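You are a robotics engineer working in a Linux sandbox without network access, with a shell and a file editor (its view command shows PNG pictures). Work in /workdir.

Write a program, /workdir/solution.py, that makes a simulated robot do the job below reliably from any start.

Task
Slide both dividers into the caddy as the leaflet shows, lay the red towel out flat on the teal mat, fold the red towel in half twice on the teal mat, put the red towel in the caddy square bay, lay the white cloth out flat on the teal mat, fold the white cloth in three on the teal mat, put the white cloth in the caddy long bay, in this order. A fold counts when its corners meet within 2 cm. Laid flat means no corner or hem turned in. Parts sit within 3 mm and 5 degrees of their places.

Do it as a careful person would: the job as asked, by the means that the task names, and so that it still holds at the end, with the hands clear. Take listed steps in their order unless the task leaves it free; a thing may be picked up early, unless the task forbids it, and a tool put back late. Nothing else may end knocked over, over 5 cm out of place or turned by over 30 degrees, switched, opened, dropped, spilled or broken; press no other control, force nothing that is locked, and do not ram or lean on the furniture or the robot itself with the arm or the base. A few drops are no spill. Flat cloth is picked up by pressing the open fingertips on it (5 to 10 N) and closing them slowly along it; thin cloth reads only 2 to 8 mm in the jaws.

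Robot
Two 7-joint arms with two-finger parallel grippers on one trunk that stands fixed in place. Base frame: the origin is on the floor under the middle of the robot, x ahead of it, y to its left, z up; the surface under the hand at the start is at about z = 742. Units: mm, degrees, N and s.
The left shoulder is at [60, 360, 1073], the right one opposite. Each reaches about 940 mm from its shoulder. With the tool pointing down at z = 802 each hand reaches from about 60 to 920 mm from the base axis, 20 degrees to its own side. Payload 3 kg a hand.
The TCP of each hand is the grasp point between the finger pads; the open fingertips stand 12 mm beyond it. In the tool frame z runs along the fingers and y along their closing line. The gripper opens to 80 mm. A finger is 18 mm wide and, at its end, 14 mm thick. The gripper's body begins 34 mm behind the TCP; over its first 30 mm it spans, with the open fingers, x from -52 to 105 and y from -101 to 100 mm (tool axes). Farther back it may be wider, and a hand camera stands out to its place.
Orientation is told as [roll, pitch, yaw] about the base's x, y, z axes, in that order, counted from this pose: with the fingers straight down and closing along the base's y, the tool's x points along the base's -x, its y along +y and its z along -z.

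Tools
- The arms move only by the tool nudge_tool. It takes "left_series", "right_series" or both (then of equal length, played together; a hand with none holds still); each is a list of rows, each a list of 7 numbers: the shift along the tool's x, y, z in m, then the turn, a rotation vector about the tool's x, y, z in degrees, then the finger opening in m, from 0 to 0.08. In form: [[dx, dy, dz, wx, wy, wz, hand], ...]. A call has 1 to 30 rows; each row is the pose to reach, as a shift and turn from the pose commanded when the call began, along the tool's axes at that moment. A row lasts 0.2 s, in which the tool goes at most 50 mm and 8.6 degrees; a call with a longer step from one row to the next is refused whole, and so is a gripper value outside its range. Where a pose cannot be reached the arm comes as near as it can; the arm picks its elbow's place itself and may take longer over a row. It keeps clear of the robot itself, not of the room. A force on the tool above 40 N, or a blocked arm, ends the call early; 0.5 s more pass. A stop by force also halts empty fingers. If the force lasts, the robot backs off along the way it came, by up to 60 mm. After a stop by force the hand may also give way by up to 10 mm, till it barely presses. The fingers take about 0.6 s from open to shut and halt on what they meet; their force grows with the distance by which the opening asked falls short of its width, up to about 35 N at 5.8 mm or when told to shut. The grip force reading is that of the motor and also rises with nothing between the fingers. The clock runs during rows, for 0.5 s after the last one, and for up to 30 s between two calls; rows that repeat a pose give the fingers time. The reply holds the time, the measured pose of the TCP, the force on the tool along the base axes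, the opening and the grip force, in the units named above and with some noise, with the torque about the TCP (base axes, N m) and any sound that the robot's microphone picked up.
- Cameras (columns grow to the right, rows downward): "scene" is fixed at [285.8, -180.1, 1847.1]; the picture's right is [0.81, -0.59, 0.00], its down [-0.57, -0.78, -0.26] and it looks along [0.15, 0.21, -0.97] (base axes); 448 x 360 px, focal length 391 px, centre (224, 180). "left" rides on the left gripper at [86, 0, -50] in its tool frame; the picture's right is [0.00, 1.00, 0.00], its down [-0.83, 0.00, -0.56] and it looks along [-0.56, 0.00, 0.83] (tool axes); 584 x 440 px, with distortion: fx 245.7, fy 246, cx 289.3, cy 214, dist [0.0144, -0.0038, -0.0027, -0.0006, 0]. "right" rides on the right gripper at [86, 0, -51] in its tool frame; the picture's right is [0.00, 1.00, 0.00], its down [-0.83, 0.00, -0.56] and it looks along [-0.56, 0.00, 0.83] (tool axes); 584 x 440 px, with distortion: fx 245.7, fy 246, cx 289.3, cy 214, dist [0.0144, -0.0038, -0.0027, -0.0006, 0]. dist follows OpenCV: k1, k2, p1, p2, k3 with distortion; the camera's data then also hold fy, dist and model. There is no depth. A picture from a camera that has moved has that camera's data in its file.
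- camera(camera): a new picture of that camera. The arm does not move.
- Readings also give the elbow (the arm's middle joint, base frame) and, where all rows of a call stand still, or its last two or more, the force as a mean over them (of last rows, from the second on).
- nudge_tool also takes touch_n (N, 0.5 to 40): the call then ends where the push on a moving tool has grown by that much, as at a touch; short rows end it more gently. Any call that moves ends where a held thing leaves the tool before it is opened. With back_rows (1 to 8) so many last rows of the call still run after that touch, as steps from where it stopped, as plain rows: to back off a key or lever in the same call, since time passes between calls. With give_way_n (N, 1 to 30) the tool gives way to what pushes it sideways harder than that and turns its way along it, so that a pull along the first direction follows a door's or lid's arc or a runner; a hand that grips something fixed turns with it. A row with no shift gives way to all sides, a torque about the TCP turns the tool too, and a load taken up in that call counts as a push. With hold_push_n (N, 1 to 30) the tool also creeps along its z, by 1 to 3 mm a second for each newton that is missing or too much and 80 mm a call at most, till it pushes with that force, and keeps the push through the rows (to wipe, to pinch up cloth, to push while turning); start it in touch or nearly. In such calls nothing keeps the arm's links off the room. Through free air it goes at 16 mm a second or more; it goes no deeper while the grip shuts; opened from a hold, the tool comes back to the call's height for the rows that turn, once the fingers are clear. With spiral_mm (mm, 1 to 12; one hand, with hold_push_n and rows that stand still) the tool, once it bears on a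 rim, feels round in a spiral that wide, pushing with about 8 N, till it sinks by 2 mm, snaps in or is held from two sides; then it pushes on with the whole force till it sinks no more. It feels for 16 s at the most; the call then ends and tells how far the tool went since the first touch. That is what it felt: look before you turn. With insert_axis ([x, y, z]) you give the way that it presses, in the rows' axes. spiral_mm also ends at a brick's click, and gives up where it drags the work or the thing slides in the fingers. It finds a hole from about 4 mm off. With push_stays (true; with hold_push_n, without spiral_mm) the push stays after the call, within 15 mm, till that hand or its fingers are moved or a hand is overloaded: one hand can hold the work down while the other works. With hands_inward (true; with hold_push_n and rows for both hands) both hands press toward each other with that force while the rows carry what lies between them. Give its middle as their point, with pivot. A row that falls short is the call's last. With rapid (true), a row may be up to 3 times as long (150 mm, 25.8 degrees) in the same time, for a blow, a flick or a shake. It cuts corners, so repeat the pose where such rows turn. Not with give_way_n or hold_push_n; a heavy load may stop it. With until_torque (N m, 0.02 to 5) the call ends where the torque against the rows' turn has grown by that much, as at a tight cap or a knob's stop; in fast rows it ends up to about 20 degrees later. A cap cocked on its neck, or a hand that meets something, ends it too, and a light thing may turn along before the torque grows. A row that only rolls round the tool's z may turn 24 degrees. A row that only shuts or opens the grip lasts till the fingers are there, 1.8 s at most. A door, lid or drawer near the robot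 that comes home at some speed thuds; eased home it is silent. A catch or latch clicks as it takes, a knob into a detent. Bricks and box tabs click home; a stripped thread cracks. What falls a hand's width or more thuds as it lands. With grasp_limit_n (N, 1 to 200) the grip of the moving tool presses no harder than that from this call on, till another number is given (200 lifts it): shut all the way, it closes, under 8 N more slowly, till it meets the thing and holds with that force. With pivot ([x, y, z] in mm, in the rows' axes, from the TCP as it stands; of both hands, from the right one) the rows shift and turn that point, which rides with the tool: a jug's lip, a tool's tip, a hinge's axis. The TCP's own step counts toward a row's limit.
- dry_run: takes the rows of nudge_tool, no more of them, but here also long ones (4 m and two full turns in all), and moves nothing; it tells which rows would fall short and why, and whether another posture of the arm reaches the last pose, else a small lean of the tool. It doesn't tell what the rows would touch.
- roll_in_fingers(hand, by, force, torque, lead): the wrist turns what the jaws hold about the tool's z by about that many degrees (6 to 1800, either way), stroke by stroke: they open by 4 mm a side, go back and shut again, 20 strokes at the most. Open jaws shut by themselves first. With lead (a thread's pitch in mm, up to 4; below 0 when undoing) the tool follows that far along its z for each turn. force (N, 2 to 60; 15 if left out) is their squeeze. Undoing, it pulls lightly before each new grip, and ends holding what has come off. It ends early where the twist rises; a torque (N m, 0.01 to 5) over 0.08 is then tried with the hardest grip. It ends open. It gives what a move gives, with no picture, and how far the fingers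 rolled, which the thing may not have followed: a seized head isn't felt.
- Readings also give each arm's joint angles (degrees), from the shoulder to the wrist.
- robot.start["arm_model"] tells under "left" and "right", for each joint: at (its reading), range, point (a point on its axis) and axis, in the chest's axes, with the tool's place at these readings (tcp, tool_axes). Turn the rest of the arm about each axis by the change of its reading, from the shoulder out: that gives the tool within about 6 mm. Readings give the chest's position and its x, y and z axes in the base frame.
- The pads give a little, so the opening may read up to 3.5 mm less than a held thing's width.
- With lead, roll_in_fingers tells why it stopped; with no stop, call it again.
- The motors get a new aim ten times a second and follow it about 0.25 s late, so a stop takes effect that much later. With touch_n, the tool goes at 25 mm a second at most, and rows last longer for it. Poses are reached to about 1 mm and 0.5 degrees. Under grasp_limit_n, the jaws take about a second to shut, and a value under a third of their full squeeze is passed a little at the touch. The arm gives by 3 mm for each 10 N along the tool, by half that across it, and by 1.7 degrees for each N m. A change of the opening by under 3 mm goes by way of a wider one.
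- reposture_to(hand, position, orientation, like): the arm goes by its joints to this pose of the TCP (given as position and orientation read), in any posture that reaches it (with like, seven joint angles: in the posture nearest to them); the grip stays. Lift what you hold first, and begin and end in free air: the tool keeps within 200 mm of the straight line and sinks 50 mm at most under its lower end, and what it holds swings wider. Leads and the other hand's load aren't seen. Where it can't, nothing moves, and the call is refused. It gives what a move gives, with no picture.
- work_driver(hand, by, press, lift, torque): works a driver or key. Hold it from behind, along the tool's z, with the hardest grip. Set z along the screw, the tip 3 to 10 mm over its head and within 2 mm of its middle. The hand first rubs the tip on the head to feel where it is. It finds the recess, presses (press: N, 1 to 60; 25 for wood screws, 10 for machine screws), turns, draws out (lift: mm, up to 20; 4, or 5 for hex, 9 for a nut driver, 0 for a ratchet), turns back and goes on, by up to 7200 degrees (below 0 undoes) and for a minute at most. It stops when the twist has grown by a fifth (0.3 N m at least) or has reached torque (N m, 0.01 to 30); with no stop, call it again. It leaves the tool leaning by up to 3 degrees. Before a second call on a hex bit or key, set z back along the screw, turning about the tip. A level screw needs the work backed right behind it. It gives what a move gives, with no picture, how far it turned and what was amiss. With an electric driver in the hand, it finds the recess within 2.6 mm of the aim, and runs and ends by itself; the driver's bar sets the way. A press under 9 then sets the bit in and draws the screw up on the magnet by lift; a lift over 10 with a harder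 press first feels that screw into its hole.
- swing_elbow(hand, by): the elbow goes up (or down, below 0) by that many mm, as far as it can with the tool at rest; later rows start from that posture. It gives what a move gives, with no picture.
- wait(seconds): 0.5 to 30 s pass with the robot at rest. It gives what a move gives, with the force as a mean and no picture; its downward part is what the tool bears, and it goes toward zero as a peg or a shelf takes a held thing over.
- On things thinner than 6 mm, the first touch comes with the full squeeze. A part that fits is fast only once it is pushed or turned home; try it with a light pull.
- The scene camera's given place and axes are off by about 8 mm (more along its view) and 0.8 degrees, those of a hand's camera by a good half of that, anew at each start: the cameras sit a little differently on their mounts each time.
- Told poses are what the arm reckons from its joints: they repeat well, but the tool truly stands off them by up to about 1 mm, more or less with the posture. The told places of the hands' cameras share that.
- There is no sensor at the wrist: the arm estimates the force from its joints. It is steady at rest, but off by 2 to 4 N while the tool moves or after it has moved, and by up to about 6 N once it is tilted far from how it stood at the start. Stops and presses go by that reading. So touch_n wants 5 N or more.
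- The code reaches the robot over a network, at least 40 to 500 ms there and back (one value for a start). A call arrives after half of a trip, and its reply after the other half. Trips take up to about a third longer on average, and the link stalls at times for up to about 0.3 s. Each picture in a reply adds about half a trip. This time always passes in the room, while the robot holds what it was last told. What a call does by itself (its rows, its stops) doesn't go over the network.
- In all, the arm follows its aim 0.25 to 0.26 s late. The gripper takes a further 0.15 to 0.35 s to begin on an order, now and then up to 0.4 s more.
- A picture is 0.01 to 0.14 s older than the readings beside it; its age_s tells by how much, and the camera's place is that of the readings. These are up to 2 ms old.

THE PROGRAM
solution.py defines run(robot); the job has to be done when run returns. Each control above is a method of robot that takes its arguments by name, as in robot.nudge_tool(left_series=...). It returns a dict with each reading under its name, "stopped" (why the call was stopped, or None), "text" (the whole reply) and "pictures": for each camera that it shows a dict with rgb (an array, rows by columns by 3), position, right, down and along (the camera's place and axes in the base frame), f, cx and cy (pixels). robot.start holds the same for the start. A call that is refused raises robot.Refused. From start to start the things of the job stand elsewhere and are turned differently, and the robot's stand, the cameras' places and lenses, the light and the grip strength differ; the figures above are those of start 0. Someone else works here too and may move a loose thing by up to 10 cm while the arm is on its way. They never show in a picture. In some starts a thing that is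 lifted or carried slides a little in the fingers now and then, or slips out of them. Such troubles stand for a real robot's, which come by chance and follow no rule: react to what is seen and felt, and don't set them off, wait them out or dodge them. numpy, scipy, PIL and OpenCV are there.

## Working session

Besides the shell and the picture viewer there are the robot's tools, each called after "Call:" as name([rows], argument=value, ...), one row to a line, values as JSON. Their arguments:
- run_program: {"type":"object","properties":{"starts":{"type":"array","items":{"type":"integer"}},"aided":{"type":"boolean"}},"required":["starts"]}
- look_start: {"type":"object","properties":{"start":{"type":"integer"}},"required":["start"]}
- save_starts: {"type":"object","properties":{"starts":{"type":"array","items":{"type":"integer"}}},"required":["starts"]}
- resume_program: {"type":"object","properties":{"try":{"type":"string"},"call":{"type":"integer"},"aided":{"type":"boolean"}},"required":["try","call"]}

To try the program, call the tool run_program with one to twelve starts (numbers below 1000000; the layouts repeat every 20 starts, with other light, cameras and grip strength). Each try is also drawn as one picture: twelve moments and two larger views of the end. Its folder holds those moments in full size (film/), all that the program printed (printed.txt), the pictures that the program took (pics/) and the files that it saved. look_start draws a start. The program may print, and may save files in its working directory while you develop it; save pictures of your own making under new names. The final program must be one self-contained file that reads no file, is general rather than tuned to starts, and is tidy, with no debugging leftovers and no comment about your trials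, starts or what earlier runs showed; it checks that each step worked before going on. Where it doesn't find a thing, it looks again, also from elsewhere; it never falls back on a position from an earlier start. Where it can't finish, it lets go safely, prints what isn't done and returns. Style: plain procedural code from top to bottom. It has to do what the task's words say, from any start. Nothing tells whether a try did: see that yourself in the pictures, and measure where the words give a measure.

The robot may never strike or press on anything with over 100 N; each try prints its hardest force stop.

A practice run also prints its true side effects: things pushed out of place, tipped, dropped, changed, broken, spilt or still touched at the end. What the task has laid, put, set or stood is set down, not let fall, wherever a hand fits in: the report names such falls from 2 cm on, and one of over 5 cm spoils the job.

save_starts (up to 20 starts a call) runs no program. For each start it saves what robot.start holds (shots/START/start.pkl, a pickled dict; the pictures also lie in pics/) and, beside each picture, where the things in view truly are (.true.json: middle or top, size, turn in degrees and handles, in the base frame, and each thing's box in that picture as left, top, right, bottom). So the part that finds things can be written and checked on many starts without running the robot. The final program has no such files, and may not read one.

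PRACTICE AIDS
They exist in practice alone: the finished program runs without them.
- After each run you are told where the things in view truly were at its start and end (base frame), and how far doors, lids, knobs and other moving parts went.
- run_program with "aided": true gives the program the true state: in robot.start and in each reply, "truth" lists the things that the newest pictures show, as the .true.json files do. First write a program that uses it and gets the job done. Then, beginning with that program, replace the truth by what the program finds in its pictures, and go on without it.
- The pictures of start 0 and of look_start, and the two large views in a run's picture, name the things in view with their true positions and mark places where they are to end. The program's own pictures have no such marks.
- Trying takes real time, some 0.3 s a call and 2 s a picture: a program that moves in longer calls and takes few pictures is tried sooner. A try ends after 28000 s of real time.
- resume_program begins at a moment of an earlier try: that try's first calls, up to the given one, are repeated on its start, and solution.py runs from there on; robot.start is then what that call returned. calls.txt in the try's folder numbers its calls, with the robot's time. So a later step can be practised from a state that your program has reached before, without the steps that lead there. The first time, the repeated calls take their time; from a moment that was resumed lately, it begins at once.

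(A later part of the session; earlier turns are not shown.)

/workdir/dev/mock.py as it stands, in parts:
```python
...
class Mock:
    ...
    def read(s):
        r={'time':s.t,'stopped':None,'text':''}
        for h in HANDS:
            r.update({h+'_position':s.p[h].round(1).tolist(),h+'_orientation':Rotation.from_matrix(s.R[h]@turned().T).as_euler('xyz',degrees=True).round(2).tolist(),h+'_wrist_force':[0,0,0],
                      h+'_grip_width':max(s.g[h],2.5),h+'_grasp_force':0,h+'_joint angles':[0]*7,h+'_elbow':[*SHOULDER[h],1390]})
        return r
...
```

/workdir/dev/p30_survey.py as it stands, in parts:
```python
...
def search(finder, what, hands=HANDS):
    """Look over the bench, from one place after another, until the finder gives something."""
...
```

Call:
run_program(starts=[0,1,2,3,4,5,6,8,9,10,13,16], aided=true)

```text
start 0: the program ran to its end; ended at 398 s after 163 calls; force stops 0; side effects: wipe towel is still touched; picture: runs/047_start0/film.png
truly, at the start (base frame, mm): long divider middle [510.0, 476.0, 769.0], turned -90.0 degrees; short divider middle [510.0, 417.0, 769.0], turned -90.0 degrees; red towel middle [449.0, 309.0, 756.0], its own corners [[382.0, 377.0, 753.0], [386.0, 242.0, 742.0], [508.0, 230.0, 749.0], [533.0, 359.0, 741.0]], 31% lying open; teal mat top [525.0, 40.0, 742.0], turned -90.0 degrees; caddy square bay top [457.0, -232.0, 744.0], turned -90.0 degrees; white cloth middle [624.0, 300.0, 755.0], its own corners [[575.0, 381.0, 741.0], [577.0, 242.0, 741.0], [705.0, 211.0, 741.0], [681.0, 391.0, 741.0]], 36% lying open; caddy long bay top [510.0, -382.0, 744.0], turned -90.0 degrees; caddy middle [510.0, -295.0, 760.0], turned -90.0 degrees; leaflet middle [883.0, -29.0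, 873.0], turned -98.0 degrees
truly, at the end (base frame, mm): long divider middle [510.0, -316.0, 769.0], turned -90.0 degrees; short divider middle [555.0, -233.0, 769.0], turned -180.0 degrees; red towel middle [456.0, -234.0, 752.0], its own corners [[377.0, -196.0, 751.0], [430.0, -214.0, 775.0], [418.0, -175.0, 761.0], [393.0, -191.0, 758.0]], 25% lying open; teal mat top [525.0, 40.0, 742.0], turned -90.0 degrees; caddy square bay top [457.0, -232.0, 744.0], turned -90.0 degrees; white cloth middle [624.0, 300.0, 755.0], its own corners [[575.0, 381.0, 741.0], [577.0, 242.0, 741.0], [705.0, 211.0, 741.0], [681.0, 391.0, 741.0]], 36% lying open; caddy long bay top [510.0, -382.0, 744.0], turned -90.0 degrees; caddy middle [510.0, -295.0, 760.0], turned -90.0 degrees
FAILED cap

start 1: the program ran to its end; ended at 434 s after 182 calls; force stops 0; side effects: wipe towel is still touched; picture: runs/047_start1/film.png
truly, at the start (base frame, mm): long divider middle [510.0, 476.0, 769.0], turned -90.0 degrees; short divider middle [510.0, 417.0, 769.0], turned -90.0 degrees; red towel middle [449.0, 310.0, 756.0], its own corners [[382.0, 377.0, 753.0], [386.0, 243.0, 742.0], [508.0, 230.0, 749.0], [533.0, 359.0, 741.0]], 31% lying open; teal mat top [525.0, 40.0, 742.0], turned -90.0 degrees; caddy square bay top [458.0, -232.0, 744.0], turned -90.0 degrees; white cloth middle [624.0, 300.0, 755.0], its own corners [[575.0, 381.0, 741.0], [577.0, 242.0, 741.0], [705.0, 212.0, 741.0], [681.0, 391.0, 741.0]], 36% lying open; caddy long bay top [510.0, -382.0, 744.0], turned -90.0 degrees; caddy middle [510.0, -295.0, 760.0], turned -90.0 degrees; leaflet middle [869.0, -161.0, 873.0], turned -82.0 degrees; stock carton middle [915.0, 500.0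, 795.0], turned -94.0 degrees
truly, at the end (base frame, mm): long divider middle [511.0, -316.0, 769.0], turned -90.0 degrees; short divider middle [556.0, -231.0, 769.0], turned -180.0 degrees; red towel middle [526.0, 51.0, 746.0], its own corners [[626.0, 173.0, 769.0], [619.0, -70.0, 744.0], [404.0, -73.0, 746.0], [415.0, 180.0, 753.0]], 90% lying open; teal mat top [525.0, 40.0, 742.0], turned -90.0 degrees; caddy square bay top [458.0, -232.0, 744.0], turned -90.0 degrees; white cloth middle [624.0, 299.0, 754.0], its own corners [[575.0, 381.0, 741.0], [577.0, 242.0, 741.0], [705.0, 208.0, 741.0], [681.0, 391.0, 741.0]], 36% lying open; caddy long bay top [510.0, -382.0, 744.0], turned -90.0 degrees; caddy middle [510.0, -295.0, 760.0], turned -90.0 degrees; leaflet middle [869.0, -161.0, 873.0], turned -82.0 degrees; stock carton middle [915.0, 500.0, 795.0], turned -94.0 degrees
FAILED cap

start 2: the program ran to its end; ended at 406 s after 182 calls; force stops 0; side effects: wipe towel is still touched; picture: runs/047_start2/film.png
truly, at the start (base frame, mm): long divider middle [510.0, 476.0, 769.0], turned -90.0 degrees; short divider middle [510.0, 417.0, 769.0], turned -90.0 degrees; red towel middle [449.0, 310.0, 756.0], its own corners [[382.0, 377.0, 753.0], [386.0, 243.0, 742.0], [508.0, 230.0, 749.0], [533.0, 359.0, 741.0]], 31% lying open; teal mat top [525.0, 40.0, 742.0], turned -90.0 degrees; caddy square bay top [458.0, -232.0, 744.0], turned -90.0 degrees; white cloth middle [624.0, 300.0, 755.0], its own corners [[575.0, 381.0, 741.0], [577.0, 242.0, 741.0], [705.0, 212.0, 741.0], [681.0, 391.0, 741.0]], 36% lying open; caddy long bay top [510.0, -382.0, 744.0], turned -90.0 degrees; caddy middle [510.0, -295.0,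 760.0], turned -90.0 degrees
truly, at the end (base frame, mm): long divider middle [511.0, -315.0, 769.0], turned -90.0 degrees; short divider middle [555.0, -232.0, 769.0], turned -180.0 degrees; red towel middle [542.0, 39.0, 752.0], its own corners [[513.0, 66.0, 745.0], [523.0, -70.0, 743.0], [489.0, 61.0, 755.0], [529.0, 182.0, 752.0]], 41% lying open; teal mat top [525.0, 40.0, 742.0], turned -90.0 degrees; caddy square bay top [458.0, -232.0, 744.0], turned -90.0 degrees; white cloth middle [624.0, 300.0, 755.0], its own corners [[575.0, 381.0, 741.0], [573.0, 241.0, 741.0], [705.0, 212.0, 741.0], [681.0, 391.0, 741.0]], 36% lying open; caddy long bay top [510.0, -382.0, 744.0], turned -90.0 degrees; caddy middle [510.0, -295.0, 760.0], turned -90.0 degrees; leaflet middle [861.0, 28.0, 873.0], turned -104.0 degrees
FAILED cap

start 3: the program ran to its end; ended at 391 s after 184 calls; force stops 0; side effects: wipe towel is still touched; picture: runs/047_start3/film.png
truly, at the start (base frame, mm): long divider middle [510.0, 476.0, 769.0], turned -90.0 degrees; short divider middle [510.0, 417.0, 769.0], turned -90.0 degrees; red towel middle [449.0, 309.0, 756.0], its own corners [[382.0, 377.0, 753.0], [386.0, 242.0, 742.0], [508.0, 230.0, 749.0], [533.0, 359.0, 741.0]], 31% lying open; teal mat top [525.0, 40.0, 742.0], turned -90.0 degrees; caddy square bay top [457.0, -232.0, 744.0], turned -90.0 degrees; white cloth middle [624.0, 300.0, 755.0], its own corners [[575.0, 381.0, 741.0], [577.0, 242.0, 741.0], [705.0, 211.0, 741.0], [681.0, 391.0, 741.0]], 36% lying open; caddy long bay top [510.0, -382.0, 744.0], turned -90.0 degrees; caddy middle [510.0, -295.0, 760.0], turned -90.0 degrees; leaflet middle [865.0, 2.0, 873.0], turned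 -102.0 degrees; stock carton middle [915.0, 500.0, 795.0], turned -94.0 degrees
truly, at the end (base frame, mm): long divider middle [510.0, -317.0, 786.0], turned -90.0 degrees; short divider middle [555.0, -234.0, 788.0], turned -179.0 degrees; red towel middle [536.0, -3.0, 755.0], its own corners [[497.0, -2.0, 781.0], [532.0, 23.0, 774.0], [544.0, 82.0, 745.0], [496.0, 29.0, 751.0]], 29% lying open; teal mat top [525.0, 40.0, 742.0], turned -90.0 degrees; caddy square bay top [458.0, -233.0, 744.0], turned -90.0 degrees; white cloth middle [624.0, 300.0, 755.0], its own corners [[575.0, 381.0, 741.0], [577.0, 242.0, 741.0], [705.0, 211.0, 741.0], [681.0, 391.0, 741.0]], 36% lying open; caddy long bay top [511.0, -383.0, 744.0], turned -90.0 degrees; leaflet middle [865.0, 2.0, 873.0], turned -102.0 degrees; caddy middle [511.0, -296.0, 760.0], turned -90.0 degrees
red towel: the cloth slipped out of the fingers
FAILED cap

start 4: the program ran to its end; ended at 380 s after 159 calls; force stops 0; side effects: none; picture: runs/047_start4/film.png
truly, at the start (base frame, mm): long divider middle [510.0, 476.0, 769.0], turned -90.0 degrees; short divider middle [510.0, 417.0, 769.0], turned -90.0 degrees; red towel middle [449.0, 310.0, 756.0], its own corners [[382.0, 377.0, 753.0], [386.0, 243.0, 742.0], [508.0, 230.0, 749.0], [533.0, 359.0, 741.0]], 31% lying open; teal mat top [525.0, 40.0, 742.0], turned -90.0 degrees; caddy square bay top [458.0, -232.0, 744.0], turned -90.0 degrees; white cloth middle [624.0, 300.0, 755.0], its own corners [[575.0, 381.0, 741.0], [577.0, 242.0, 741.0], [705.0, 212.0, 741.0], [681.0, 391.0, 741.0]], 36% lying open; caddy long bay top [510.0, -382.0, 744.0], turned -90.0 degrees; caddy middle [510.0, -295.0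, 760.0], turned -90.0 degrees
truly, at the end (base frame, mm): long divider middle [511.0, -316.0, 769.0], turned -90.0 degrees; short divider middle [556.0, -232.0, 769.0], turned -180.0 degrees; red towel middle [549.0, 41.0, 753.0], its own corners [[568.0, 202.0, 746.0], [502.0, 110.0, 755.0], [493.0, -72.0, 745.0], [528.0, 91.0, 755.0]], 37% lying open; teal mat top [525.0, 40.0, 742.0], turned -90.0 degrees; caddy square bay top [457.0, -232.0, 744.0], turned -90.0 degrees; white cloth middle [624.0, 300.0, 755.0], its own corners [[575.0, 381.0, 741.0], [577.0, 242.0, 741.0], [705.0, 212.0, 741.0], [681.0, 391.0, 741.0]], 36% lying open; caddy long bay top [510.0, -382.0, 744.0], turned -90.0 degrees; caddy middle [510.0, -295.0, 760.0], turned -90.0 degrees; leaflet middle [881.0, -134.0, 873.0], turned -95.0 degrees
FAILED cap

start 5: the program ran to its end; ended at 416 s after 173 calls; force stops 0; side effects: wipe towel is still touched; picture: runs/047_start5/film.png
truly, at the start (base frame, mm): long divider middle [510.0, 476.0, 769.0], turned -90.0 degrees; short divider middle [510.0, 417.0, 769.0], turned -90.0 degrees; red towel middle [449.0, 310.0, 756.0], its own corners [[382.0, 377.0, 753.0], [386.0, 243.0, 742.0], [508.0, 230.0, 749.0], [533.0, 359.0, 741.0]], 31% lying open; teal mat top [525.0, 40.0, 742.0], turned -90.0 degrees; caddy square bay top [458.0, -232.0, 744.0], turned -90.0 degrees; white cloth middle [624.0, 300.0, 755.0], its own corners [[575.0, 381.0, 741.0], [577.0, 242.0, 741.0], [705.0, 212.0, 741.0], [681.0, 391.0, 741.0]], 36% lying open; caddy long bay top [510.0, -382.0, 744.0], turned -90.0 degrees; caddy middle [510.0, -295.0, 760.0], turned -90.0 degrees; leaflet middle [880.0, 42.0, 873.0],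 turned -87.0 degrees
truly, at the end (base frame, mm): long divider middle [511.0, -316.0, 769.0], turned -90.0 degrees; short divider middle [555.0, -232.0, 769.0], turned -180.0 degrees; red towel middle [538.0, -5.0, 752.0], its own corners [[481.0, 114.0, 747.0], [487.0, -122.0, 771.0], [488.0, -44.0, 759.0], [483.0, 98.0, 751.0]], 36% lying open; teal mat top [525.0, 40.0, 742.0], turned -90.0 degrees; caddy square bay top [457.0, -232.0, 744.0], turned -90.0 degrees; white cloth middle [624.0, 300.0, 755.0], its own corners [[575.0, 381.0, 741.0], [577.0, 242.0, 741.0], [705.0, 212.0, 741.0], [681.0, 391.0, 741.0]], 36% lying open; caddy long bay top [510.0, -382.0, 744.0], turned -90.0 degrees; caddy middle [510.0, -295.0, 760.0], turned -90.0 degrees; leaflet middle [880.0, 42.0, 873.0], turned -87.0 degrees
FAILED cap

start 6: the program ran to its end; ended at 373 s after 165 calls; force stops 4, the hardest at 40 N; side effects: wipe lint is still touched; picture: runs/047_start6/film.png
truly, at the start (base frame, mm): long divider middle [510.0, 476.0, 769.0], turned -90.0 degrees; short divider middle [510.0, 417.0, 769.0], turned -90.0 degrees; red towel middle [449.0, 309.0, 756.0], its own corners [[382.0, 377.0, 753.0], [386.0, 242.0, 742.0], [508.0, 230.0, 749.0], [533.0, 359.0, 741.0]], 31% lying open; teal mat top [525.0, 40.0, 742.0], turned -90.0 degrees; caddy square bay top [457.0, -232.0, 744.0], turned -90.0 degrees; white cloth middle [624.0, 300.0, 755.0], its own corners [[575.0, 381.0, 741.0], [577.0, 242.0, 741.0], [705.0, 211.0, 741.0], [681.0, 391.0, 741.0]], 36% lying open; caddy long bay top [510.0, -382.0, 744.0], turned -90.0 degrees; leaflet middle [825.0, 55.0, 873.0], turned -90.0 degrees; caddy middle [510.0, -295.0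, 760.0], turned -90.0 degrees
truly, at the end (base frame, mm): long divider middle [509.0, -316.0, 769.0], turned -90.0 degrees; short divider middle [555.0, -232.0, 769.0], turned 180.0 degrees; red towel middle [436.0, -243.0, 770.0], its own corners [[421.0, -170.0, 758.0], [416.0, -240.0, 745.0], [453.0, -290.0, 745.0], [471.0, -219.0, 745.0]], 24% lying open; teal mat top [525.0, 40.0, 742.0], turned -90.0 degrees; caddy square bay top [458.0, -232.0, 744.0], turned -90.0 degrees; white cloth middle [515.0, -57.0, 959.0], its own corners [[537.0, -123.0, 891.0], [507.0, -104.0, 1047.0], [471.0, 0.0, 903.0], [536.0, -67.0, 806.0]], 13% lying open; caddy long bay top [510.0, -382.0, 744.0], turned -90.0 degrees; caddy middle [510.0, -295.0, 760.0], turned -90.0 degrees; leaflet middle [825.0, 55.0, 873.0], turned -90.0 degrees
FAILED cap

start 8: the program ran to its end; ended at 378 s after 159 calls; force stops 2, the hardest at 40 N; side effects: wipe lint is still touched; picture: runs/047_start8/film.png
truly, at the start (base frame, mm): long divider middle [510.0, 476.0, 769.0], turned -90.0 degrees; short divider middle [510.0, 417.0, 769.0], turned -90.0 degrees; red towel middle [449.0, 310.0, 756.0], its own corners [[382.0, 377.0, 753.0], [386.0, 243.0, 742.0], [508.0, 230.0, 749.0], [533.0, 359.0, 741.0]], 31% lying open; teal mat top [525.0, 40.0, 742.0], turned -90.0 degrees; caddy square bay top [458.0, -232.0, 744.0], turned -90.0 degrees; white cloth middle [624.0, 300.0, 755.0], its own corners [[575.0, 381.0, 741.0], [577.0, 242.0, 741.0], [705.0, 212.0, 741.0], [681.0, 391.0, 741.0]], 36% lying open; caddy long bay top [510.0, -382.0, 744.0], turned -90.0 degrees; caddy middle [510.0, -295.0, 760.0], turned -90.0 degrees
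truly, at the end (base frame, mm): long divider middle [510.0, -315.0, 769.0], turned -90.0 degrees; short divider middle [556.0, -231.0, 769.0], turned 180.0 degrees; red towel middle [445.0, -235.0, 775.0], its own corners [[394.0, -174.0, 757.0], [430.0, -214.0, 745.0], [468.0, -299.0, 745.0], [480.0, -197.0, 745.0]], 20% lying open; teal mat top [525.0, 40.0, 742.0], turned -90.0 degrees; caddy square bay top [458.0, -231.0, 744.0], turned -90.0 degrees; white cloth middle [510.0, -59.0, 983.0], its own corners [[475.0, -95.0, 872.0], [509.0, -85.0, 1088.0], [557.0, -48.0, 1025.0], [523.0, -104.0, 842.0]], 11% lying open; caddy long bay top [509.0, -382.0, 744.0], turned -90.0 degrees; caddy middle [510.0, -295.0, 760.0], turned -90.0 degrees; leaflet middle [836.0, -9.0, 873.0], turned -96.0 degrees
FAILED cap

start 9: the program ran to its end; ended at 368 s after 159 calls; force stops 4, the hardest at 40 N; side effects: wipe lint is still touched; picture: runs/047_start9/film.png
truly, at the start (base frame, mm): long divider middle [510.0, 476.0, 769.0], turned -90.0 degrees; short divider middle [510.0, 417.0, 769.0], turned -90.0 degrees; red towel middle [449.0, 309.0, 756.0], its own corners [[382.0, 377.0, 753.0], [386.0, 242.0, 742.0], [508.0, 230.0, 749.0], [533.0, 359.0, 741.0]], 31% lying open; teal mat top [525.0, 40.0, 742.0], turned -90.0 degrees; caddy square bay top [457.0, -232.0, 744.0], turned -90.0 degrees; white cloth middle [624.0, 300.0, 755.0], its own corners [[575.0, 381.0, 741.0], [577.0, 242.0, 741.0], [705.0, 211.0, 741.0], [681.0, 391.0, 741.0]], 36% lying open; caddy long bay top [510.0, -382.0, 744.0], turned -90.0 degrees; leaflet middle [867.0, -61.0, 873.0], turned -94.0 degrees; caddy middle [510.0, -295.0, 760.0], turned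 -90.0 degrees
truly, at the end (base frame, mm): long divider middle [511.0, -317.0, 769.0], turned -90.0 degrees; short divider middle [556.0, -234.0, 769.0], turned 180.0 degrees; red towel middle [447.0, -236.0, 770.0], its own corners [[433.0, -149.0, 757.0], [441.0, -223.0, 750.0], [480.0, -287.0, 745.0], [493.0, -191.0, 745.0]], 23% lying open; teal mat top [525.0, 40.0, 742.0], turned -90.0 degrees; caddy square bay top [458.0, -233.0, 744.0], turned -90.0 degrees; white cloth middle [525.0, 138.0, 755.0], its own corners [[482.0, 96.0, 744.0], [511.0, 212.0, 754.0], [555.0, 66.0, 757.0], [546.0, -1.0, 747.0]], 36% lying open; caddy long bay top [510.0, -383.0, 744.0], turned -90.0 degrees
FAILED cap

start 10: the program ran to its end; ended at 390 s after 158 calls; force stops 2, the hardest at 44 N; side effects: wipe lint is still touched; picture: runs/047_start10/film.png
truly, at the start (base frame, mm): long divider middle [510.0, 476.0, 769.0], turned -90.0 degrees; short divider middle [510.0, 417.0, 769.0], turned -90.0 degrees; red towel middle [449.0, 309.0, 756.0], its own corners [[382.0, 377.0, 753.0], [386.0, 242.0, 742.0], [508.0, 230.0, 749.0], [533.0, 359.0, 741.0]], 31% lying open; teal mat top [525.0, 40.0, 742.0], turned -90.0 degrees; caddy square bay top [457.0, -232.0, 744.0], turned -90.0 degrees; white cloth middle [624.0, 300.0, 755.0], its own corners [[575.0, 381.0, 741.0], [577.0, 242.0, 741.0], [705.0, 211.0, 741.0], [681.0, 391.0, 741.0]], 36% lying open; caddy long bay top [510.0, -382.0, 744.0], turned -90.0 degrees; caddy middle [510.0, -295.0, 760.0], turned -90.0 degrees; stock carton middle [915.0, 500.0, 795.0], turned -94.0 degrees
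truly, at the end (base frame, mm): long divider middle [511.0, -315.0, 769.0], turned -90.0 degrees; short divider middle [556.0, -233.0, 769.0], turned -180.0 degrees; red towel middle [448.0, -235.0, 774.0], its own corners [[397.0, -155.0, 766.0], [434.0, -214.0, 745.0], [454.0, -302.0, 750.0], [470.0, -196.0, 745.0]], 22% lying open; teal mat top [525.0, 40.0, 742.0], turned -90.0 degrees; caddy square bay top [457.0, -232.0, 744.0], turned -90.0 degrees; white cloth middle [551.0, 61.0, 756.0], its own corners [[525.0, -4.0, 746.0], [593.0, 55.0, 756.0], [554.0, 188.0, 740.0], [485.0, -7.0, 743.0]], 30% lying open; caddy long bay top [510.0, -382.0, 744.0], turned -90.0 degrees; caddy middle [510.0, -295.0, 760.0], turned -90.0 degrees; leaflet middle [810.0, -96.0, 873.0], turned -100.0 degrees
white cloth: the cloth slipped out of the fingers
white cloth: the cloth slipped out of the fingers
white cloth: the cloth slipped out of the fingers
white cloth: stopped in row 12 (left hand): the force on the tool passed its limit at 41 N (the readings are from after the stop); the commanded pose is now the measured one
FAILED cap

start 13: the program ran to its end; ended at 396 s after 193 calls; force stops 2, the hardest at 40 N; side effects: none; picture: runs/047_start13/film.png
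truly, at the start (base frame, mm): long divider middle [510.0, 476.0, 769.0], turned -90.0 degrees; short divider middle [510.0, 417.0, 769.0], turned -90.0 degrees; red towel middle [449.0, 310.0, 756.0], its own corners [[382.0, 377.0, 753.0], [386.0, 243.0, 742.0], [508.0, 230.0, 749.0], [533.0, 359.0, 741.0]], 31% lying open; teal mat top [525.0, 40.0, 742.0], turned -90.0 degrees; caddy square bay top [458.0, -232.0, 744.0], turned -90.0 degrees; white cloth middle [624.0, 300.0, 755.0], its own corners [[575.0, 381.0, 741.0], [577.0, 242.0, 741.0], [705.0, 212.0, 741.0], [681.0, 391.0, 741.0]], 36% lying open; caddy long bay top [510.0, -382.0, 744.0], turned -90.0 degrees; leaflet middle [813.0, -125.0, 873.0], turned -96.0 degrees; caddy middle [510.0, -295.0, 760.0], turned -90.0 degrees
truly, at the end (base frame, mm): long divider middle [505.0, 59.0, 747.0], turned -91.0 degrees; short divider middle [557.0, -236.0, 769.0], turned 180.0 degrees; red towel middle [456.0, -235.0, 771.0], its own corners [[430.0, -161.0, 765.0], [436.0, -223.0, 745.0], [506.0, -259.0, 745.0], [483.0, -186.0, 745.0]], 23% lying open; teal mat top [525.0, 40.0, 742.0], turned -90.0 degrees; white cloth middle [554.0, 128.0, 750.0], its own corners [[528.0, 64.0, 753.0], [521.0, 226.0, 742.0], [525.0, 41.0, 752.0], [560.0, -14.0, 746.0]], 45% lying open; caddy long bay top [510.0, -384.0, 744.0], turned -90.0 degrees; caddy middle [511.0, -297.0, 760.0], turned -90.0 degrees; leaflet middle [813.0, -125.0, 873.0], turned -96.0 degrees
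white cloth: stopped in row 1 (left hand): the arm was blocked (upper arm on something outside); the commanded pose is now the measured one
FAILED cap

start 16: the program ran to its end; ended at 438 s after 206 calls; force stops 4, the hardest at 40 N; side effects: wipe lint is still touched; picture: runs/047_start16/film.png
truly, at the start (base frame, mm): long divider middle [510.0, 476.0, 769.0], turned -90.0 degrees; short divider middle [510.0, 417.0, 769.0], turned -90.0 degrees; red towel middle [449.0, 310.0, 756.0], its own corners [[382.0, 377.0, 753.0], [386.0, 243.0, 742.0], [508.0, 230.0, 749.0], [533.0, 359.0, 741.0]], 31% lying open; teal mat top [525.0, 40.0, 742.0], turned -90.0 degrees; caddy square bay top [458.0, -232.0, 744.0], turned -90.0 degrees; white cloth middle [624.0, 300.0, 755.0], its own corners [[575.0, 381.0, 741.0], [577.0, 242.0, 741.0], [705.0, 212.0, 741.0], [681.0, 391.0, 741.0]], 36% lying open; caddy long bay top [510.0, -382.0, 744.0], turned -90.0 degrees; caddy middle [510.0, -295.0, 760.0], turned -90.0 degrees
truly, at the end (base frame, mm): long divider middle [505.0, -130.0, 765.0], turned -90.0 degrees; short divider middle [556.0, -232.0, 769.0], turned -180.0 degrees; red towel middle [442.0, -241.0, 773.0], its own corners [[414.0, -153.0, 758.0], [434.0, -216.0, 745.0], [452.0, -290.0, 745.0], [478.0, -202.0, 745.0]], 21% lying open; teal mat top [525.0, 40.0, 742.0], turned -90.0 degrees; caddy square bay top [458.0, -232.0, 744.0], turned -90.0 degrees; white cloth middle [504.0, 59.0, 745.0], its own corners [[397.0, 196.0, 743.0], [405.0, -63.0, 743.0], [607.0, -71.0, 743.0], [617.0, 180.0, 743.0]], 86% lying open; caddy long bay top [510.0, -382.0, 744.0], turned -90.0 degrees; caddy middle [510.0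, -295.0, 760.0], turned -90.0 degrees; leaflet middle [886.0, -8.0, 873.0], turned -93.0 degrees
FAILED cap
```

```bash
cd /workdir; cat > /tmp/seq.py <<'E'
import sys,re,glob,json
import numpy as np
run=int(sys.argv[1])
ds=sorted(glob.glob('/workdir/runs/%03d_start*'%run),key=lambda s:int(s.split('start')[1]))
if sys.argv[2:]: ds=[d for d in ds if d.split('start')[1] in sys.argv[2:]]
for d in ds:
    L=open(d+'/log.txt').read().split('\n'); o=[]
    for i,l in enumerate(L):
        w=l.split()
        if len(w)<2: continue
        t=w[0].strip('[]')
        if w[1]=='VAR': o.append('\n VAR '+l.split('VAR')[1].replace("'",'').replace(', ',',')+'@'+t)
        elif w[1]=='CLOTH':
            tag=w[3] if w[3] in('F1','F2','END') else ''
            c=re.search(r'(\[\[.*\]\]) open ([\d.]+)',L[i+1]); C=np.array(json.loads(c.group(1))) if c else None
            m=re.search(r'LxW ([\d.]+) ([\d.]+) gap ([\d.]+) area% ([\d.]+)',l)
            s=''
            if tag:
                s='\n   %s@%s '%(tag,t)+('%.0fx%.0f g%.0f a%s'%(*map(float,m.groups()[:3]),m.group(4)) if m else l.split(']',2)[2].replace(', ',','))
                if c:
                    D=lambda a,b: np.linalg.norm(C[a]-C[b]); ds_=sorted(D(a,b) for a in range(4) for b in range(a))
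                    s+=' '+c.group(1).replace(', ',',')+(' spread %.0f'%ds_[-1] if ds_[-1]<150 else ' pairs %.0f %.0f'%(ds_[0],ds_[1]))
            else: s='(%s/%s)'%(m.group(4),c.group(2)[:-2] if c else '')
            o.append(s)
        elif w[1] in('LAY','DRAW','FETCH','SMOOTH','LOOSE','BADFOLD','BADSTOW','TAKEOUT','WALL'): o.append(w[1]+('e' if 'True' in l else ''))
        elif w[1] in('TROUBLE','FAILED','DIV','STOP'): o.append('<'+' '.join(w[1:])[:70]+'@'+t+'>')
        elif w[1] in('FOLDOK','STOWOK'): o.append(' '.join(w[1:]).replace('np.','').replace('_',''))
        elif w[1]=='JOLT': o.append('J')
        elif w[1]=='pinched': o.append('p'+','.join(re.findall(r' w([\d.]+)',l)))
    print('==',d.split('start')[1],' '.join(o))
E
python3 /tmp/seq.py 47
```

```text
== 0 
 VAR  red {}@74|172 (28.1/31) LAY J p2.6,5.0 WALL <STOP stopped in row 13 (right hand): the force on the tool changed by @131|426> (69.1/73) LAYe p2.6,2.8 <STOP stopped in row 4 (left hand): the force on the tool changed by as@193|666> (91.2/97) SMOOTH (95.3/100) p2.4,2.4 
   F1@283|957 266x134 g20 a48.3 [[378,183,751],[377,-73,743],[361,-56,746],[379,180,761]] pairs 10 24 p3.6 
   F2@320|1126 137x134 g18 a22.9 [[377,182,747],[399,179,769],[387,206,749],[372,181,752]] spread 36 FOLDOK False p4.0,7.0 
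   END@379|1461  [143,136,28] 22.3 [[378,-196,751],[417,-193,772],[403,-162,752],[391,-191,756]] spread 44 STOWOK (True, True) TAKEOUT <FAILED cap@398|1562>
== 1 
 VAR  red {fout: 0.0,hbite: 50.0}@72|171 (28.2/31) LAY p2.7,5.1 WALL <STOP stopped in row 13 (left hand): the force on the tool changed by a@123|399> (55.6/59) LAYe p2.3,2.7 <STOP stopped in row 4 (left hand): the force on the tool changed by as@192|666> (90.9/95) SMOOTH (96.6/100) p2.3,2.7 
   F1@281|938 267x148 g20 a53.2 [[377,189,743],[376,-71,744],[364,-72,755],[359,181,759]] pairs 16 25 FOLDOK False BADFOLD (53.0/56) LAY J J p2.7,2.3 (80.1/86) LAYe p2.3,2.3 <STOP stopped in row 4 (left hand): the force on the tool changed by as@390|1460> (93.1/100) <FAILED cap@434|1576>
== 2 <STOP stopped in row 10 (left hand): the force on the tool changed by a@49|118> 
 VAR  red {fheight: 6.0,fstroke: 30.0,hbite: 58.0}@66|157 (28.1/31) LAY p2.9,3.2 WALL <STOP stopped in row 13 (left hand): the force on the tool changed by a@115|391> (61.6/66) LAYe p2.9,2.9 <STOP stopped in row 4 (left hand): the force on the tool changed by as@172|609> (90.6/96) SMOOTH (96.1/100) p2.5,2.5 
   F1@254|852 268x135 g16 a49.2 [[377,181,750],[379,-74,743],[388,-74,759],[376,179,760]] pairs 10 18 p5.0 
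   F2@287|1012 135x132 g17 a24.1 [[376,181,744],[387,164,764],[380,191,752],[369,179,745]] spread 30 FOLDOK True p4.3,7.6 
   END@342|1314  [144,125,22] 22.5 [[400,-170,746],[414,-190,766],[409,-150,745],[387,-182,756]] spread 45 STOWOK (True, True) TAKEOUT p11.2 (42.4/45) FETCH <FAILED cap@406|1596>
== 3 <STOP stopped in row 9 (left hand): the force on the tool changed by as@22|55> <STOP stopped in row 5 (left hand): the force on the tool changed by as@45|114> 
 VAR  red {fover: 2.0,fskew: 3.0,fout: 14.0}@61|150 (28.5/31) LAY p2.5,3.2 WALL <STOP stopped in row 13 (left hand): the force on the tool changed by a@108|378> (59.3/63) LAYe p2.5,2.9 <STOP stopped in row 3 (right hand): the force on the tool changed by a@166|605> (92.3/96) SMOOTH (97.0/100) p2.5,2.5 
   F1@248|852 270x144 g18 a52.5 [[365,181,744],[376,-78,743],[360,-76,748],[349,157,751]] pairs 17 30 p6.5 
   F2@279|1020 149x144 g30 a27.6 [[365,181,743],[376,188,771],[382,210,742],[350,163,751]] spread 58 FOLDOK False BADFOLD (27.7/30) LAY p2.0,3.2 WALL <STOP stopped in row 3 (left hand): the held thing left the tool; the c@316|1201> <TROUBLE the cloth slipped out of the fingers@316|1208> <STOP stopped in row 18 (right hand): the force on the tool changed by @336|1344> (22.4/25) LOOSE DRAW p2.7 (26.4/29) LAYe <FAILED cap@391|1565>
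== 4 
 VAR  red {fstroke: 40.0,fover: 2.0}@70|173 (27.8/31) LAY p3.0,3.5 WALL (55.5/59) LAYe p2.8,2.5 <STOP stopped in row 4 (left hand): the force on the tool changed by as@189|682> (93.6/100) p3.0,2.8 
   F1@252|889 268x132 g17 a47.9 [[409,208,749],[389,-46,745],[386,-46,747],[401,197,759]] pairs 4 17 p7.0 
   F2@285|1068 133x133 g15 a23.1 [[409,209,743],[418,213,762],[405,225,747],[396,200,750]] spread 28 FOLDOK True p4.5,4.0 
   END@341|1354  [148,129,24] 24.3 [[392,-176,747],[401,-186,764],[392,-164,758],[379,-195,754]] spread 34 STOWOK (True, True) TAKEOUT p2.5 <FAILED cap@380|1563>
== 5 
 VAR  red {fheight: 6.0,fout: 0.0,fstroke: 26.0,fover: 6.0}@69|154 (28.5/31) LAY p3.2,7.2 WALL (59.8/62) LAYe p2.0,2.2 <STOP stopped in row 4 (right hand): the force on the tool changed by a@186|617> (95.2/100) p2.5,2.5 
   F1@247|798 267x136 g13 a49.2 [[403,199,744],[384,-54,743],[383,-55,753],[398,194,755]] pairs 10 13 p6.2 
   F2@280|968 136x133 g11 a24.4 [[403,199,743],[394,187,764],[397,201,756],[393,191,745]] spread 26 FOLDOK True p7.5,8.0 <STOP stopped in row 2 (left hand): the arm was blocked (forearm on the@303|1052> 
   END@343|1291  [148,143,21] 26.5 [[381,-189,748],[395,-189,766],[402,-160,749],[388,-188,753]] spread 36 STOWOK (True, True) TAKEOUT p4.8 (37.8/41) FETCH p2.5 <FAILED cap@416|1565>
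== 6 p5.1 
 VAR  white {}@94|314 (31.6/36) FETCH p2.1 (31.4/36) LAYe p2.1 p2.1 <STOP stopped in row 12 (right hand): the force on the tool changed by @181|673> (91.1/94) SMOOTH (96.7/100) J p0.0,11.7 J J J p1.8 
   F1@290|1079 263x95 g6 a34.7 [[537,182,745],[526,-73,754],[610,-75,743],[614,181,743]] pairs 77 85 FOLDOK True p5.4,3.6 
   END@344|1436  [257,78,16] 23.8 [[378,-395,758],[628,-411,746],[629,-329,745],[376,-332,745]] pairs 64 82 STOWOK (True, False) TAKEOUT p1.8 <FAILED cap@373|1572>
== 8 p5.3 
 VAR  white {sbite: 58.0}@100|314 (31.6/36) FETCH p2.1 (33.9/38) LAYe p2.2 p2.2 <STOP stopped in row 11 (right hand): the force on the tool changed by @196|708> (85.0/91) SMOOTH (93.5/99) J J J p2.0,2.2 
   F1@296|1058 274x91 g19 a33.6 [[539,191,755],[553,-65,755],[610,-77,749],[624,177,743]] pairs 59 87 FOLDOK True p3.4,3.6 
   END@355|1433  [274,81,16] 29.9 [[365,-409,745],[617,-414,762],[635,-350,751],[383,-346,745]] pairs 66 67 STOWOK (True, True) TAKEOUT p2.8 <FAILED cap@378|1565>
== 9 p6.4 
 VAR  white {wwide: 52.0,wskew: 4.0}@97|356 (31.9/36) FETCH p2.1 (33.9/38) LAYe p2.1 WALL WALL WALL WALL WALL WALL p2.0 WALL <STOP stopped in row 12 (left hand): the force on the tool changed by a@189|705> (93.7/99) J p0.0,2.1 J J J p2.1 
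   F1@278|1060 269x102 g14 a36.9 [[548,198,743],[544,-58,759],[634,-66,743],[644,188,743]] pairs 92 97 FOLDOK True p3.7,2.8 
   END@334|1393  [255,91,20] 28.8 [[388,-418,750],[637,-433,757],[649,-331,748],[397,-346,745]] pairs 73 103 STOWOK (True, True) TAKEOUT p2.4 <FAILED cap@368|1575>
== 10 p6.3 
 VAR  white {wwide: 60.0,sbite: 56.0,sthick: 2.4}@107|326 (32.1/36) FETCH p2.1 (37.1/41) LAYe p2.3 p1.9 <STOP stopped in row 6 (right hand): the force on the tool passed its l@190|641> <TROUBLE the cloth slipped out of the fingers@190|641> (30.6/34) LAY p6.7,4.2 <STOP stopped in row 4 (right hand): the arm was blocked; the commanded@257|955> <TROUBLE the cloth slipped out of the fingers@257|955> <STOP stopped in row 20 (left hand): the force on the tool changed by a@275|1043> (21.8/26) LOOSE DRAW p2.7 <STOP stopped in row 10 (left hand): the held thing left the tool; the @311|1246> <TROUBLE the cloth slipped out of the fingers@316|1255> (21.5/23) LOOSE DRAW p7.3 <STOP stopped in row 12 (left hand): the force on the tool passed its l@348|1395> <TROUBLE stopped in row 12 (left hand): the force on the tool passed it@348|1395> <STOP stopped in row 30 (left hand): the force on the tool changed by a@358|1441> (34.3/37) LAY p2.9,1.9 <FAILED cap@390|1560>
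== 13 <STOP stopped in row 16 (left hand): the held thing left the tool; the @13|26> p6.2 
 VAR  white {wskew: 0.0,sbite: 52.0,sthick: 2.0}@93|314 (31.8/36) FETCH p2.5 (33.5/37) LAYe p2.3 WALL WALL WALL WALL WALL WALL p2.3 WALL <STOP stopped in row 11 (left hand): the force on the tool changed by a@176|674> (89.9/94) SMOOTH (94.4/100) J J J p2.3,2.3 
   F1@265|1018 264x96 g11 a34.4 [[532,179,754],[544,-78,749],[608,-85,743],[626,169,743]] pairs 65 95 FOLDOK True p3.7,3.0 
   END@317|1331  [255,175,78] 33.0 [[383,-427,747],[634,-415,753],[644,-342,745],[391,-343,745]] pairs 74 84 STOWOK (False, False) TAKEOUT p9.9 (41.2/45) LAY WALL <STOP stopped in row 1 (left hand): the arm was blocked (upper arm on s@383|1546> <TROUBLE stopped in row 1 (left hand): the arm was blocked (upper arm o@383|1546> WALL <FAILED cap@396|1563>
== 16 <STOP stopped in row 21 (left hand): the held thing left the tool; the @15|34> p5.9 
 VAR  white {wback: 14.0,sbite: 60.0,sthick: 2.4,send: 10.0}@95|291 (31.6/36) FETCH p1.9 (37.7/41) LAYe p2.2 p2.2 <STOP stopped in row 12 (left hand): the force on the tool changed by a@181|608> (87.7/94) SMOOTH (93.6/100) p2.2,9.6 
   F1@263|881 267x93 g16 a32.7 [[528,189,743],[537,-67,758],[607,-74,743],[622,178,743]] pairs 72 95 FOLDOK False BADFOLD (33.8/38) LAY p2.2,7.0 (86.9/95) LAYe p2.2,2.6 (91.1/98) SMOOTH (94.0/100) J J p0.0,2.2 J J <FAILED cap@438|1570>
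```

```bash
cd /workdir; cat /tmp/f1b.py; H=150 python3 /tmp/f1b.py F1,F2,END 47/0 47/2 47/4 47/5
```

```text
exec(open('/workdir/dev/off.py').read())
ims=[]; tags=sys.argv[1].split(',')
for spec in sys.argv[2:]:
    r,s=spec.split('/'); d=f'runs/{int(r):03d}_start{s}'
    for l in [l.split() for l in open(d+'/log.txt')]:
      if l[1:2]==['CLOTH'] and l[3] in tags:
        v=loadv(d,int(l[2])); txt=' '.join(l); mid=np.array(eval(txt[txt.index('[',2):txt.index(']',txt.index('[',2))+1]))
        H=int(os.environ.get('H',160))
        c=plan(v,746,mid,H,H/160); im=c['rgb']; im=np.clip(255*(im/np.percentile(im,99.5))**1.0,0,255).astype(np.uint8).copy()
        for t in v['truth'].values():
            for k,p in enumerate(t.get('own_corners',[])): cv2.circle(im,tuple(int(x) for x in ((np.array(p[:2])-c['origin'])*160/H)[::-1]),3,[(0,255,0),(255,255,0),(0,255,255),(255,255,255)][k])
        im=im[::-1,::-1].copy(); cv2.putText(im,spec+l[3],(2,12),0,0.45,(255,255,0),1); ims.append(im)
tile(ims,4,'v/a.png')
```

View /workdir/v/a.png

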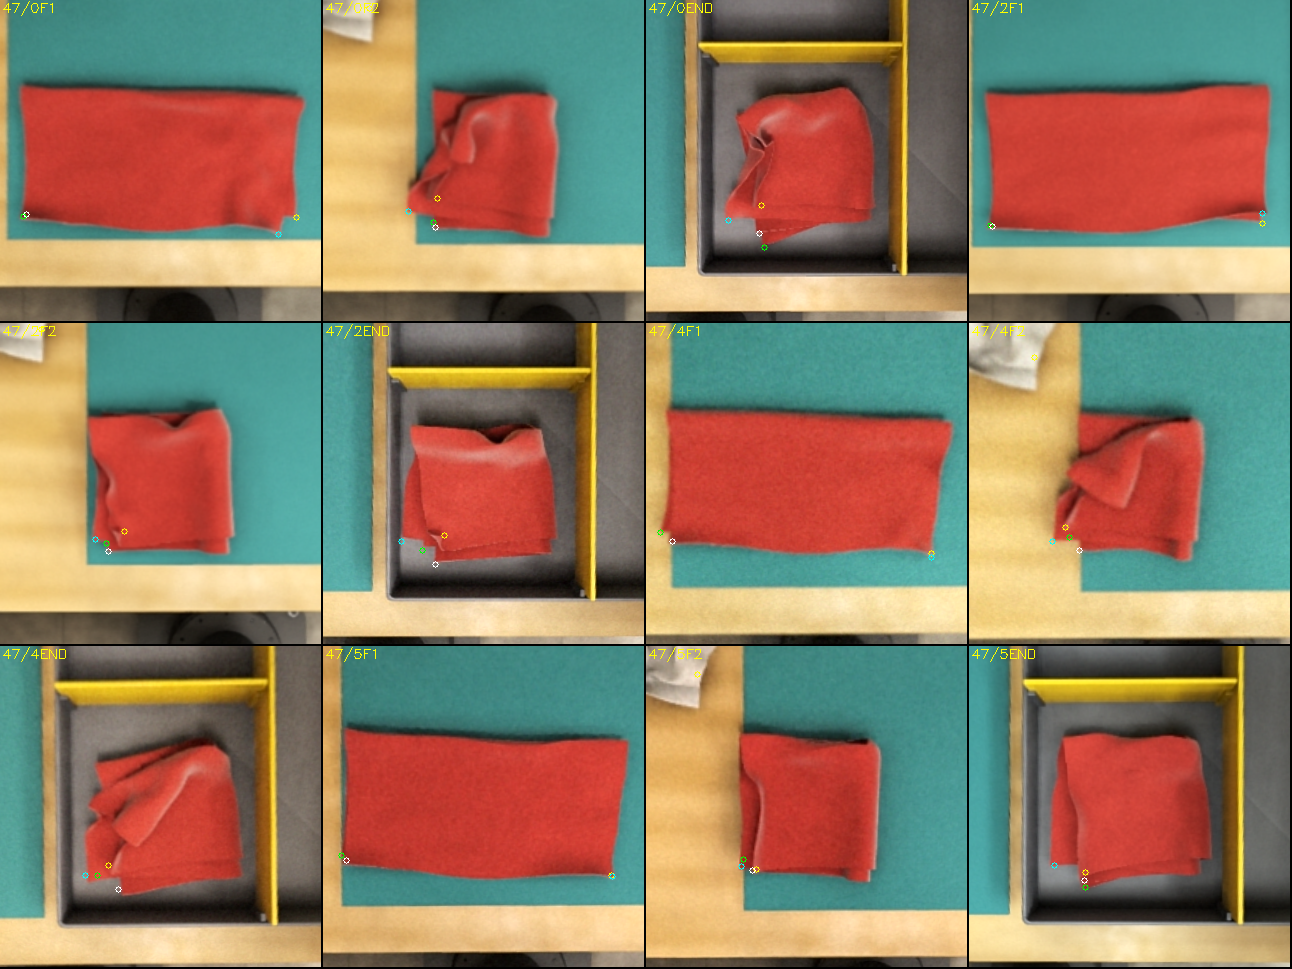

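```bash
cd /workdir; c(){ sed 's/, /,/g' | cut -c1-330; }; grep -B3 -A3 "forearm" runs/047_start5/log.txt | c; echo; awk -F'[][|]' '$2>=140 && $2<=260' runs/047_start10/log.txt | grep -v "look\|sides\|swung" | c; echo; awk -F'[][|]' '$2>=281' runs/047_start3/log.txt | grep -v "look\|sides\|swung" | c | head -30; echo; awk -F'[][|]' '$2>=355' runs/047_start13/log.txt | grep -v "look\|sides" | c | head -14
```

```text
[287|980] swung right [58,17,-17,125,31,33,-69] 
[293|991] elbow! left 105.8 105.7 [-22,28,38,137,-35,25,-48]
[302|1044] pinched l: [471.5,187.8,758.8] [-9.5,-2.3,-93.7] F[5.2,-2.3,7.3] w7.5 g8.3 r: [465.4,87.4,758.8] [9.3,-14.0,83.0] F[7.9,1.5,8.1] w8.0 g22.6 
[303|1052] STOP stopped in row 2 (left hand): the arm was blocked (forearm on the other arm); the commanded pose is now the measured one
[306|1083] square [467.2,139.2] 77.9
[306|1083] hang red towel [[460,171,797],[432,177,821],[463,195,815],[461,176,806]] open 10.0 top 933.0
[320|1212] stow l: [476.6,-179.3,769.9] [-0.5,-2.2,-89.9] F[-2.0,-2.3,2.8] w4.2 g23.3 r: [479.0,-283.7,769.3] [0.3,-14.1,90.1] F[-1.1,1.6,-0.6] w7.5 g21.2 

[153|470] CLOTH 9  [514.1,282.5] -7.9 LxW 184.4 182.3 gap 48.9 area% 37.1
[153|470]  white cloth [[496,381,741],[461,226,744],[594,186,743],[573,359,741]] open 41.0 top 784.0
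[153|470] LAY [539.5,336.9] [558.3,196.9] 8.0 1.5 True
[168|523] pinched l: [541.0,336.9,753.4] [-2.0,-0.1,-82.1] F[0.7,0.6,8.2] w2.3 g11.6 
[186|619] pinched r: [561.4,198.2,755.6] [2.2,-0.6,98.0] F[6.8,0.4,8.5] w1.9 g30.6 
[190|641] STOP stopped in row 6 (right hand): the force on the tool passed its limit at 44 N (the readings are from after the stop); th
[190|641] TROUBLE the cloth slipped out of the fingers
[190|641]  l: [541.8,335.5,828.3] [0.3,1.4,-81.7] F[-0.3,-0.9,0.2] w2.1 g11.2 r: [557.4,186.2,810.5] [0.9,-7.7,98.3] F[-0.8,-0.1,2.9] w0.0 g24.1 stopped in row 6 (right hand): the force on the tool passed its limit at 44 N (the readings are from after the stop); the commanded pose is now the measured one
[190|641]  white cloth [[484,387,741],[461,226,744],[555,192,740],[540,353,816]] open 41.0 top 832.0
[223|764] CLOTH 13  [526.6,123.5] -65.0 LxW 230.0 132.6 gap 53.3 area% 30.6
[223|764]  white cloth [[562,210,741],[469,204,741],[555,192,740],[498,11,757]] open 34.0 top 790.0
[223|764] LAY [528.6,176.8] [537.9,43.7] -15.1 11.8 False
[247|874] pinched l: [530.0,176.3,757.7] [0.3,0.0,-105.0] F[-0.7,0.2,8.6] w6.7 g11.0 r: [538.7,46.3,758.0] [-0.5,-13.0,75.2] F[-0.6,1.3,8.1] w4.2 g6.1 
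[252|918] elbow! left 62.4 62.4 [-19,19,36,128,-19,37,-73]
[257|955] STOP stopped in row 4 (right hand): the arm was blocked; the commanded pose is now the measured one
[257|955] TROUBLE the cloth slipped out of the fingers
[257|955]  l: [522.3,163.4,1003.4] [0.3,1.8,-91.5] F[0.6,-0.2,0.2] w1.9 g30.8 r: [519.5,14.7,997.9] [-0.2,-7.9,88.3] F[-0.3,-2.4,0.9] w0.0 g24.5 stopped in row 4 (right hand): the arm was blocked; the commanded pose is now the measured one
[257|955]  white cloth [[523,190,975],[540,187,908],[554,188,740],[552,166,780]] open 12.0 top 998.0
[257|955]  caddy [510.0,-295.0,760.0] -90.0 0

[294|1048] elbow! left 71.9 71.9 [-16,17,34,153,-33,17,-54]
[306|1129] pinched l: [411.2,191.8,757.3] [0.6,-0.1,-103.9] F[2.2,0.7,8.4] w2.0 g8.8 r: [379.7,89.7,759.3] [-0.2,-13.2,75.7] F[5.8,-0.1,9.8] w3.2 g26.9 
[311|1170] elbow! left 71.5 71.5 [-57,12,78,147,-23,32,-63]
[313|1181] WALL 111 [457,179,955] [-89,20,113,146,-29,46,-53]
[314|1190] elbow! left 104.7 39.0 [-116,11,141,147,-12,42,-65]
[316|1201] STOP stopped in row 3 (left hand): the held thing left the tool; the commanded pose is now the measured one
[316|1208] TROUBLE the cloth slipped out of the fingers
[316|1208]  l: [450.9,166.4,993.9] [0.1,2.0,-93.3] F[-0.1,-2.1,0.3] w0.0 g0.1 r: [442.9,16.0,993.4] [0.0,-8.2,86.8] F[0.7,1.3,-0.7] w3.1 g27.0 
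[316|1208]  red towel [[391,-32,863],[389,25,963],[414,11,919],[409,-13,904]] open 17.0 top 999.0
[316|1208]  caddy [511.0,-296.0,760.0] -90.0 0
[336|1344] STOP stopped in row 18 (right hand): the force on the tool changed by as much as was asked; the commanded pose now lies on th
[348|1378] CLOTH 14  [526.5,13.4] 19.0 LxW 193.5 126.2 gap 59.5 area% 22.4
[348|1378]  red towel [[422,45,754],[588,84,763],[549,39,744],[511,75,743]] open 25.0 top 787.0
[348|1378] LOOSE
[348|1378] DRAW [420.0,45.9] 2.9 [-0.7,0.7]
[361|1436] pinched l: [481.9,22.4,758.7] [0.4,7.8,-45.1] F[3.4,2.4,9.2] w2.7 g19.6 
[370|1494] hang red towel [[489,252,998],[530,224,968],[533,164,852],[490,170,869]] open 14.0 top 1102.0
[370|1494] loose l: [515.9,234.4,1089.4] [0.2,-0.1,-60.1] F[-1.3,-1.0,-2.3] w2.5 g19.3 
[382|1546] CLOTH 15  [527.3,-5.5] 60.6 LxW 207.5 119.0 gap 57.5 area% 26.4
[382|1546]  red towel [[497,-3,782],[532,21,777],[544,82,743],[495,29,751]] open 29.0 top 784.0
[382|1547] LAY [571.7,56.4] [504.7,-81.8] -26.3 12.9 True
[391|1565] FAILED cap
[391|1565]  l: [594.8,44.9,761.7] [-2.4,0.0,-116.3] F[-0.5,-1.1,1.1] w47.2 g0.7 r: [409.8,-470.3,1012.2] [0.0,0.2,30.0] F[0.6,1.9,0.2] w40.1 g0.1 

[358|1507] swung left [-7,-28,-10,155,-6,52,-42] 
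[365|1523] swung right [-7,-28,-10,155,-6,52,-42] 
[368|1527] swung left [13,33,15,73,0,91,27] 
[369|1529] CLOTH 21  [543.2,127.2] -59.1 LxW 262.3 156.9 gap 100.2 area% 41.2
[369|1529]  white cloth [[528,64,753],[521,226,742],[525,41,752],[560,-14,746]] open 45.0 top 769.0
[369|1530] LAY [497.8,121.2] [580.7,16.8] 37.3 6.9 False
[372|1533] swung left [23,2,3,144,0,33,-26] 
[375|1538] swung right [29,28,0,103,16,50,-108] 
[383|1546] WALL 171 [476,151,847] [-51,43,74,138,-66,49,18]
[383|1546] STOP stopped in row 1 (left hand): the arm was blocked (upper arm on something outside); the commanded pose is now the measur
[383|1546] TROUBLE stopped in row 1 (left hand): the arm was blocked (upper arm on something outside); the commanded pose is now the measured one
[383|1546]  l: [476.3,151.0,847.2] [2.1,0.4,-53.5] F[1.5,0.1,0.2] w43.7 g0.0 r: [602.9,-11.1,844.0] [0.3,-13.2,127.2] F[0.7,-2.3,-1.9] w43.9 g0.0 stopped in row 1 (left hand): the arm was blocked (upper arm on something outside); the commanded pose is now the measured one
[383|1546]  white cloth [[528,64,753],[521,226,742],[525,41,752],[560,-14,746]] open 45.0 top 769.0
[383|1546]  caddy [511.0,-297.0,760.0] -90.0 0
```

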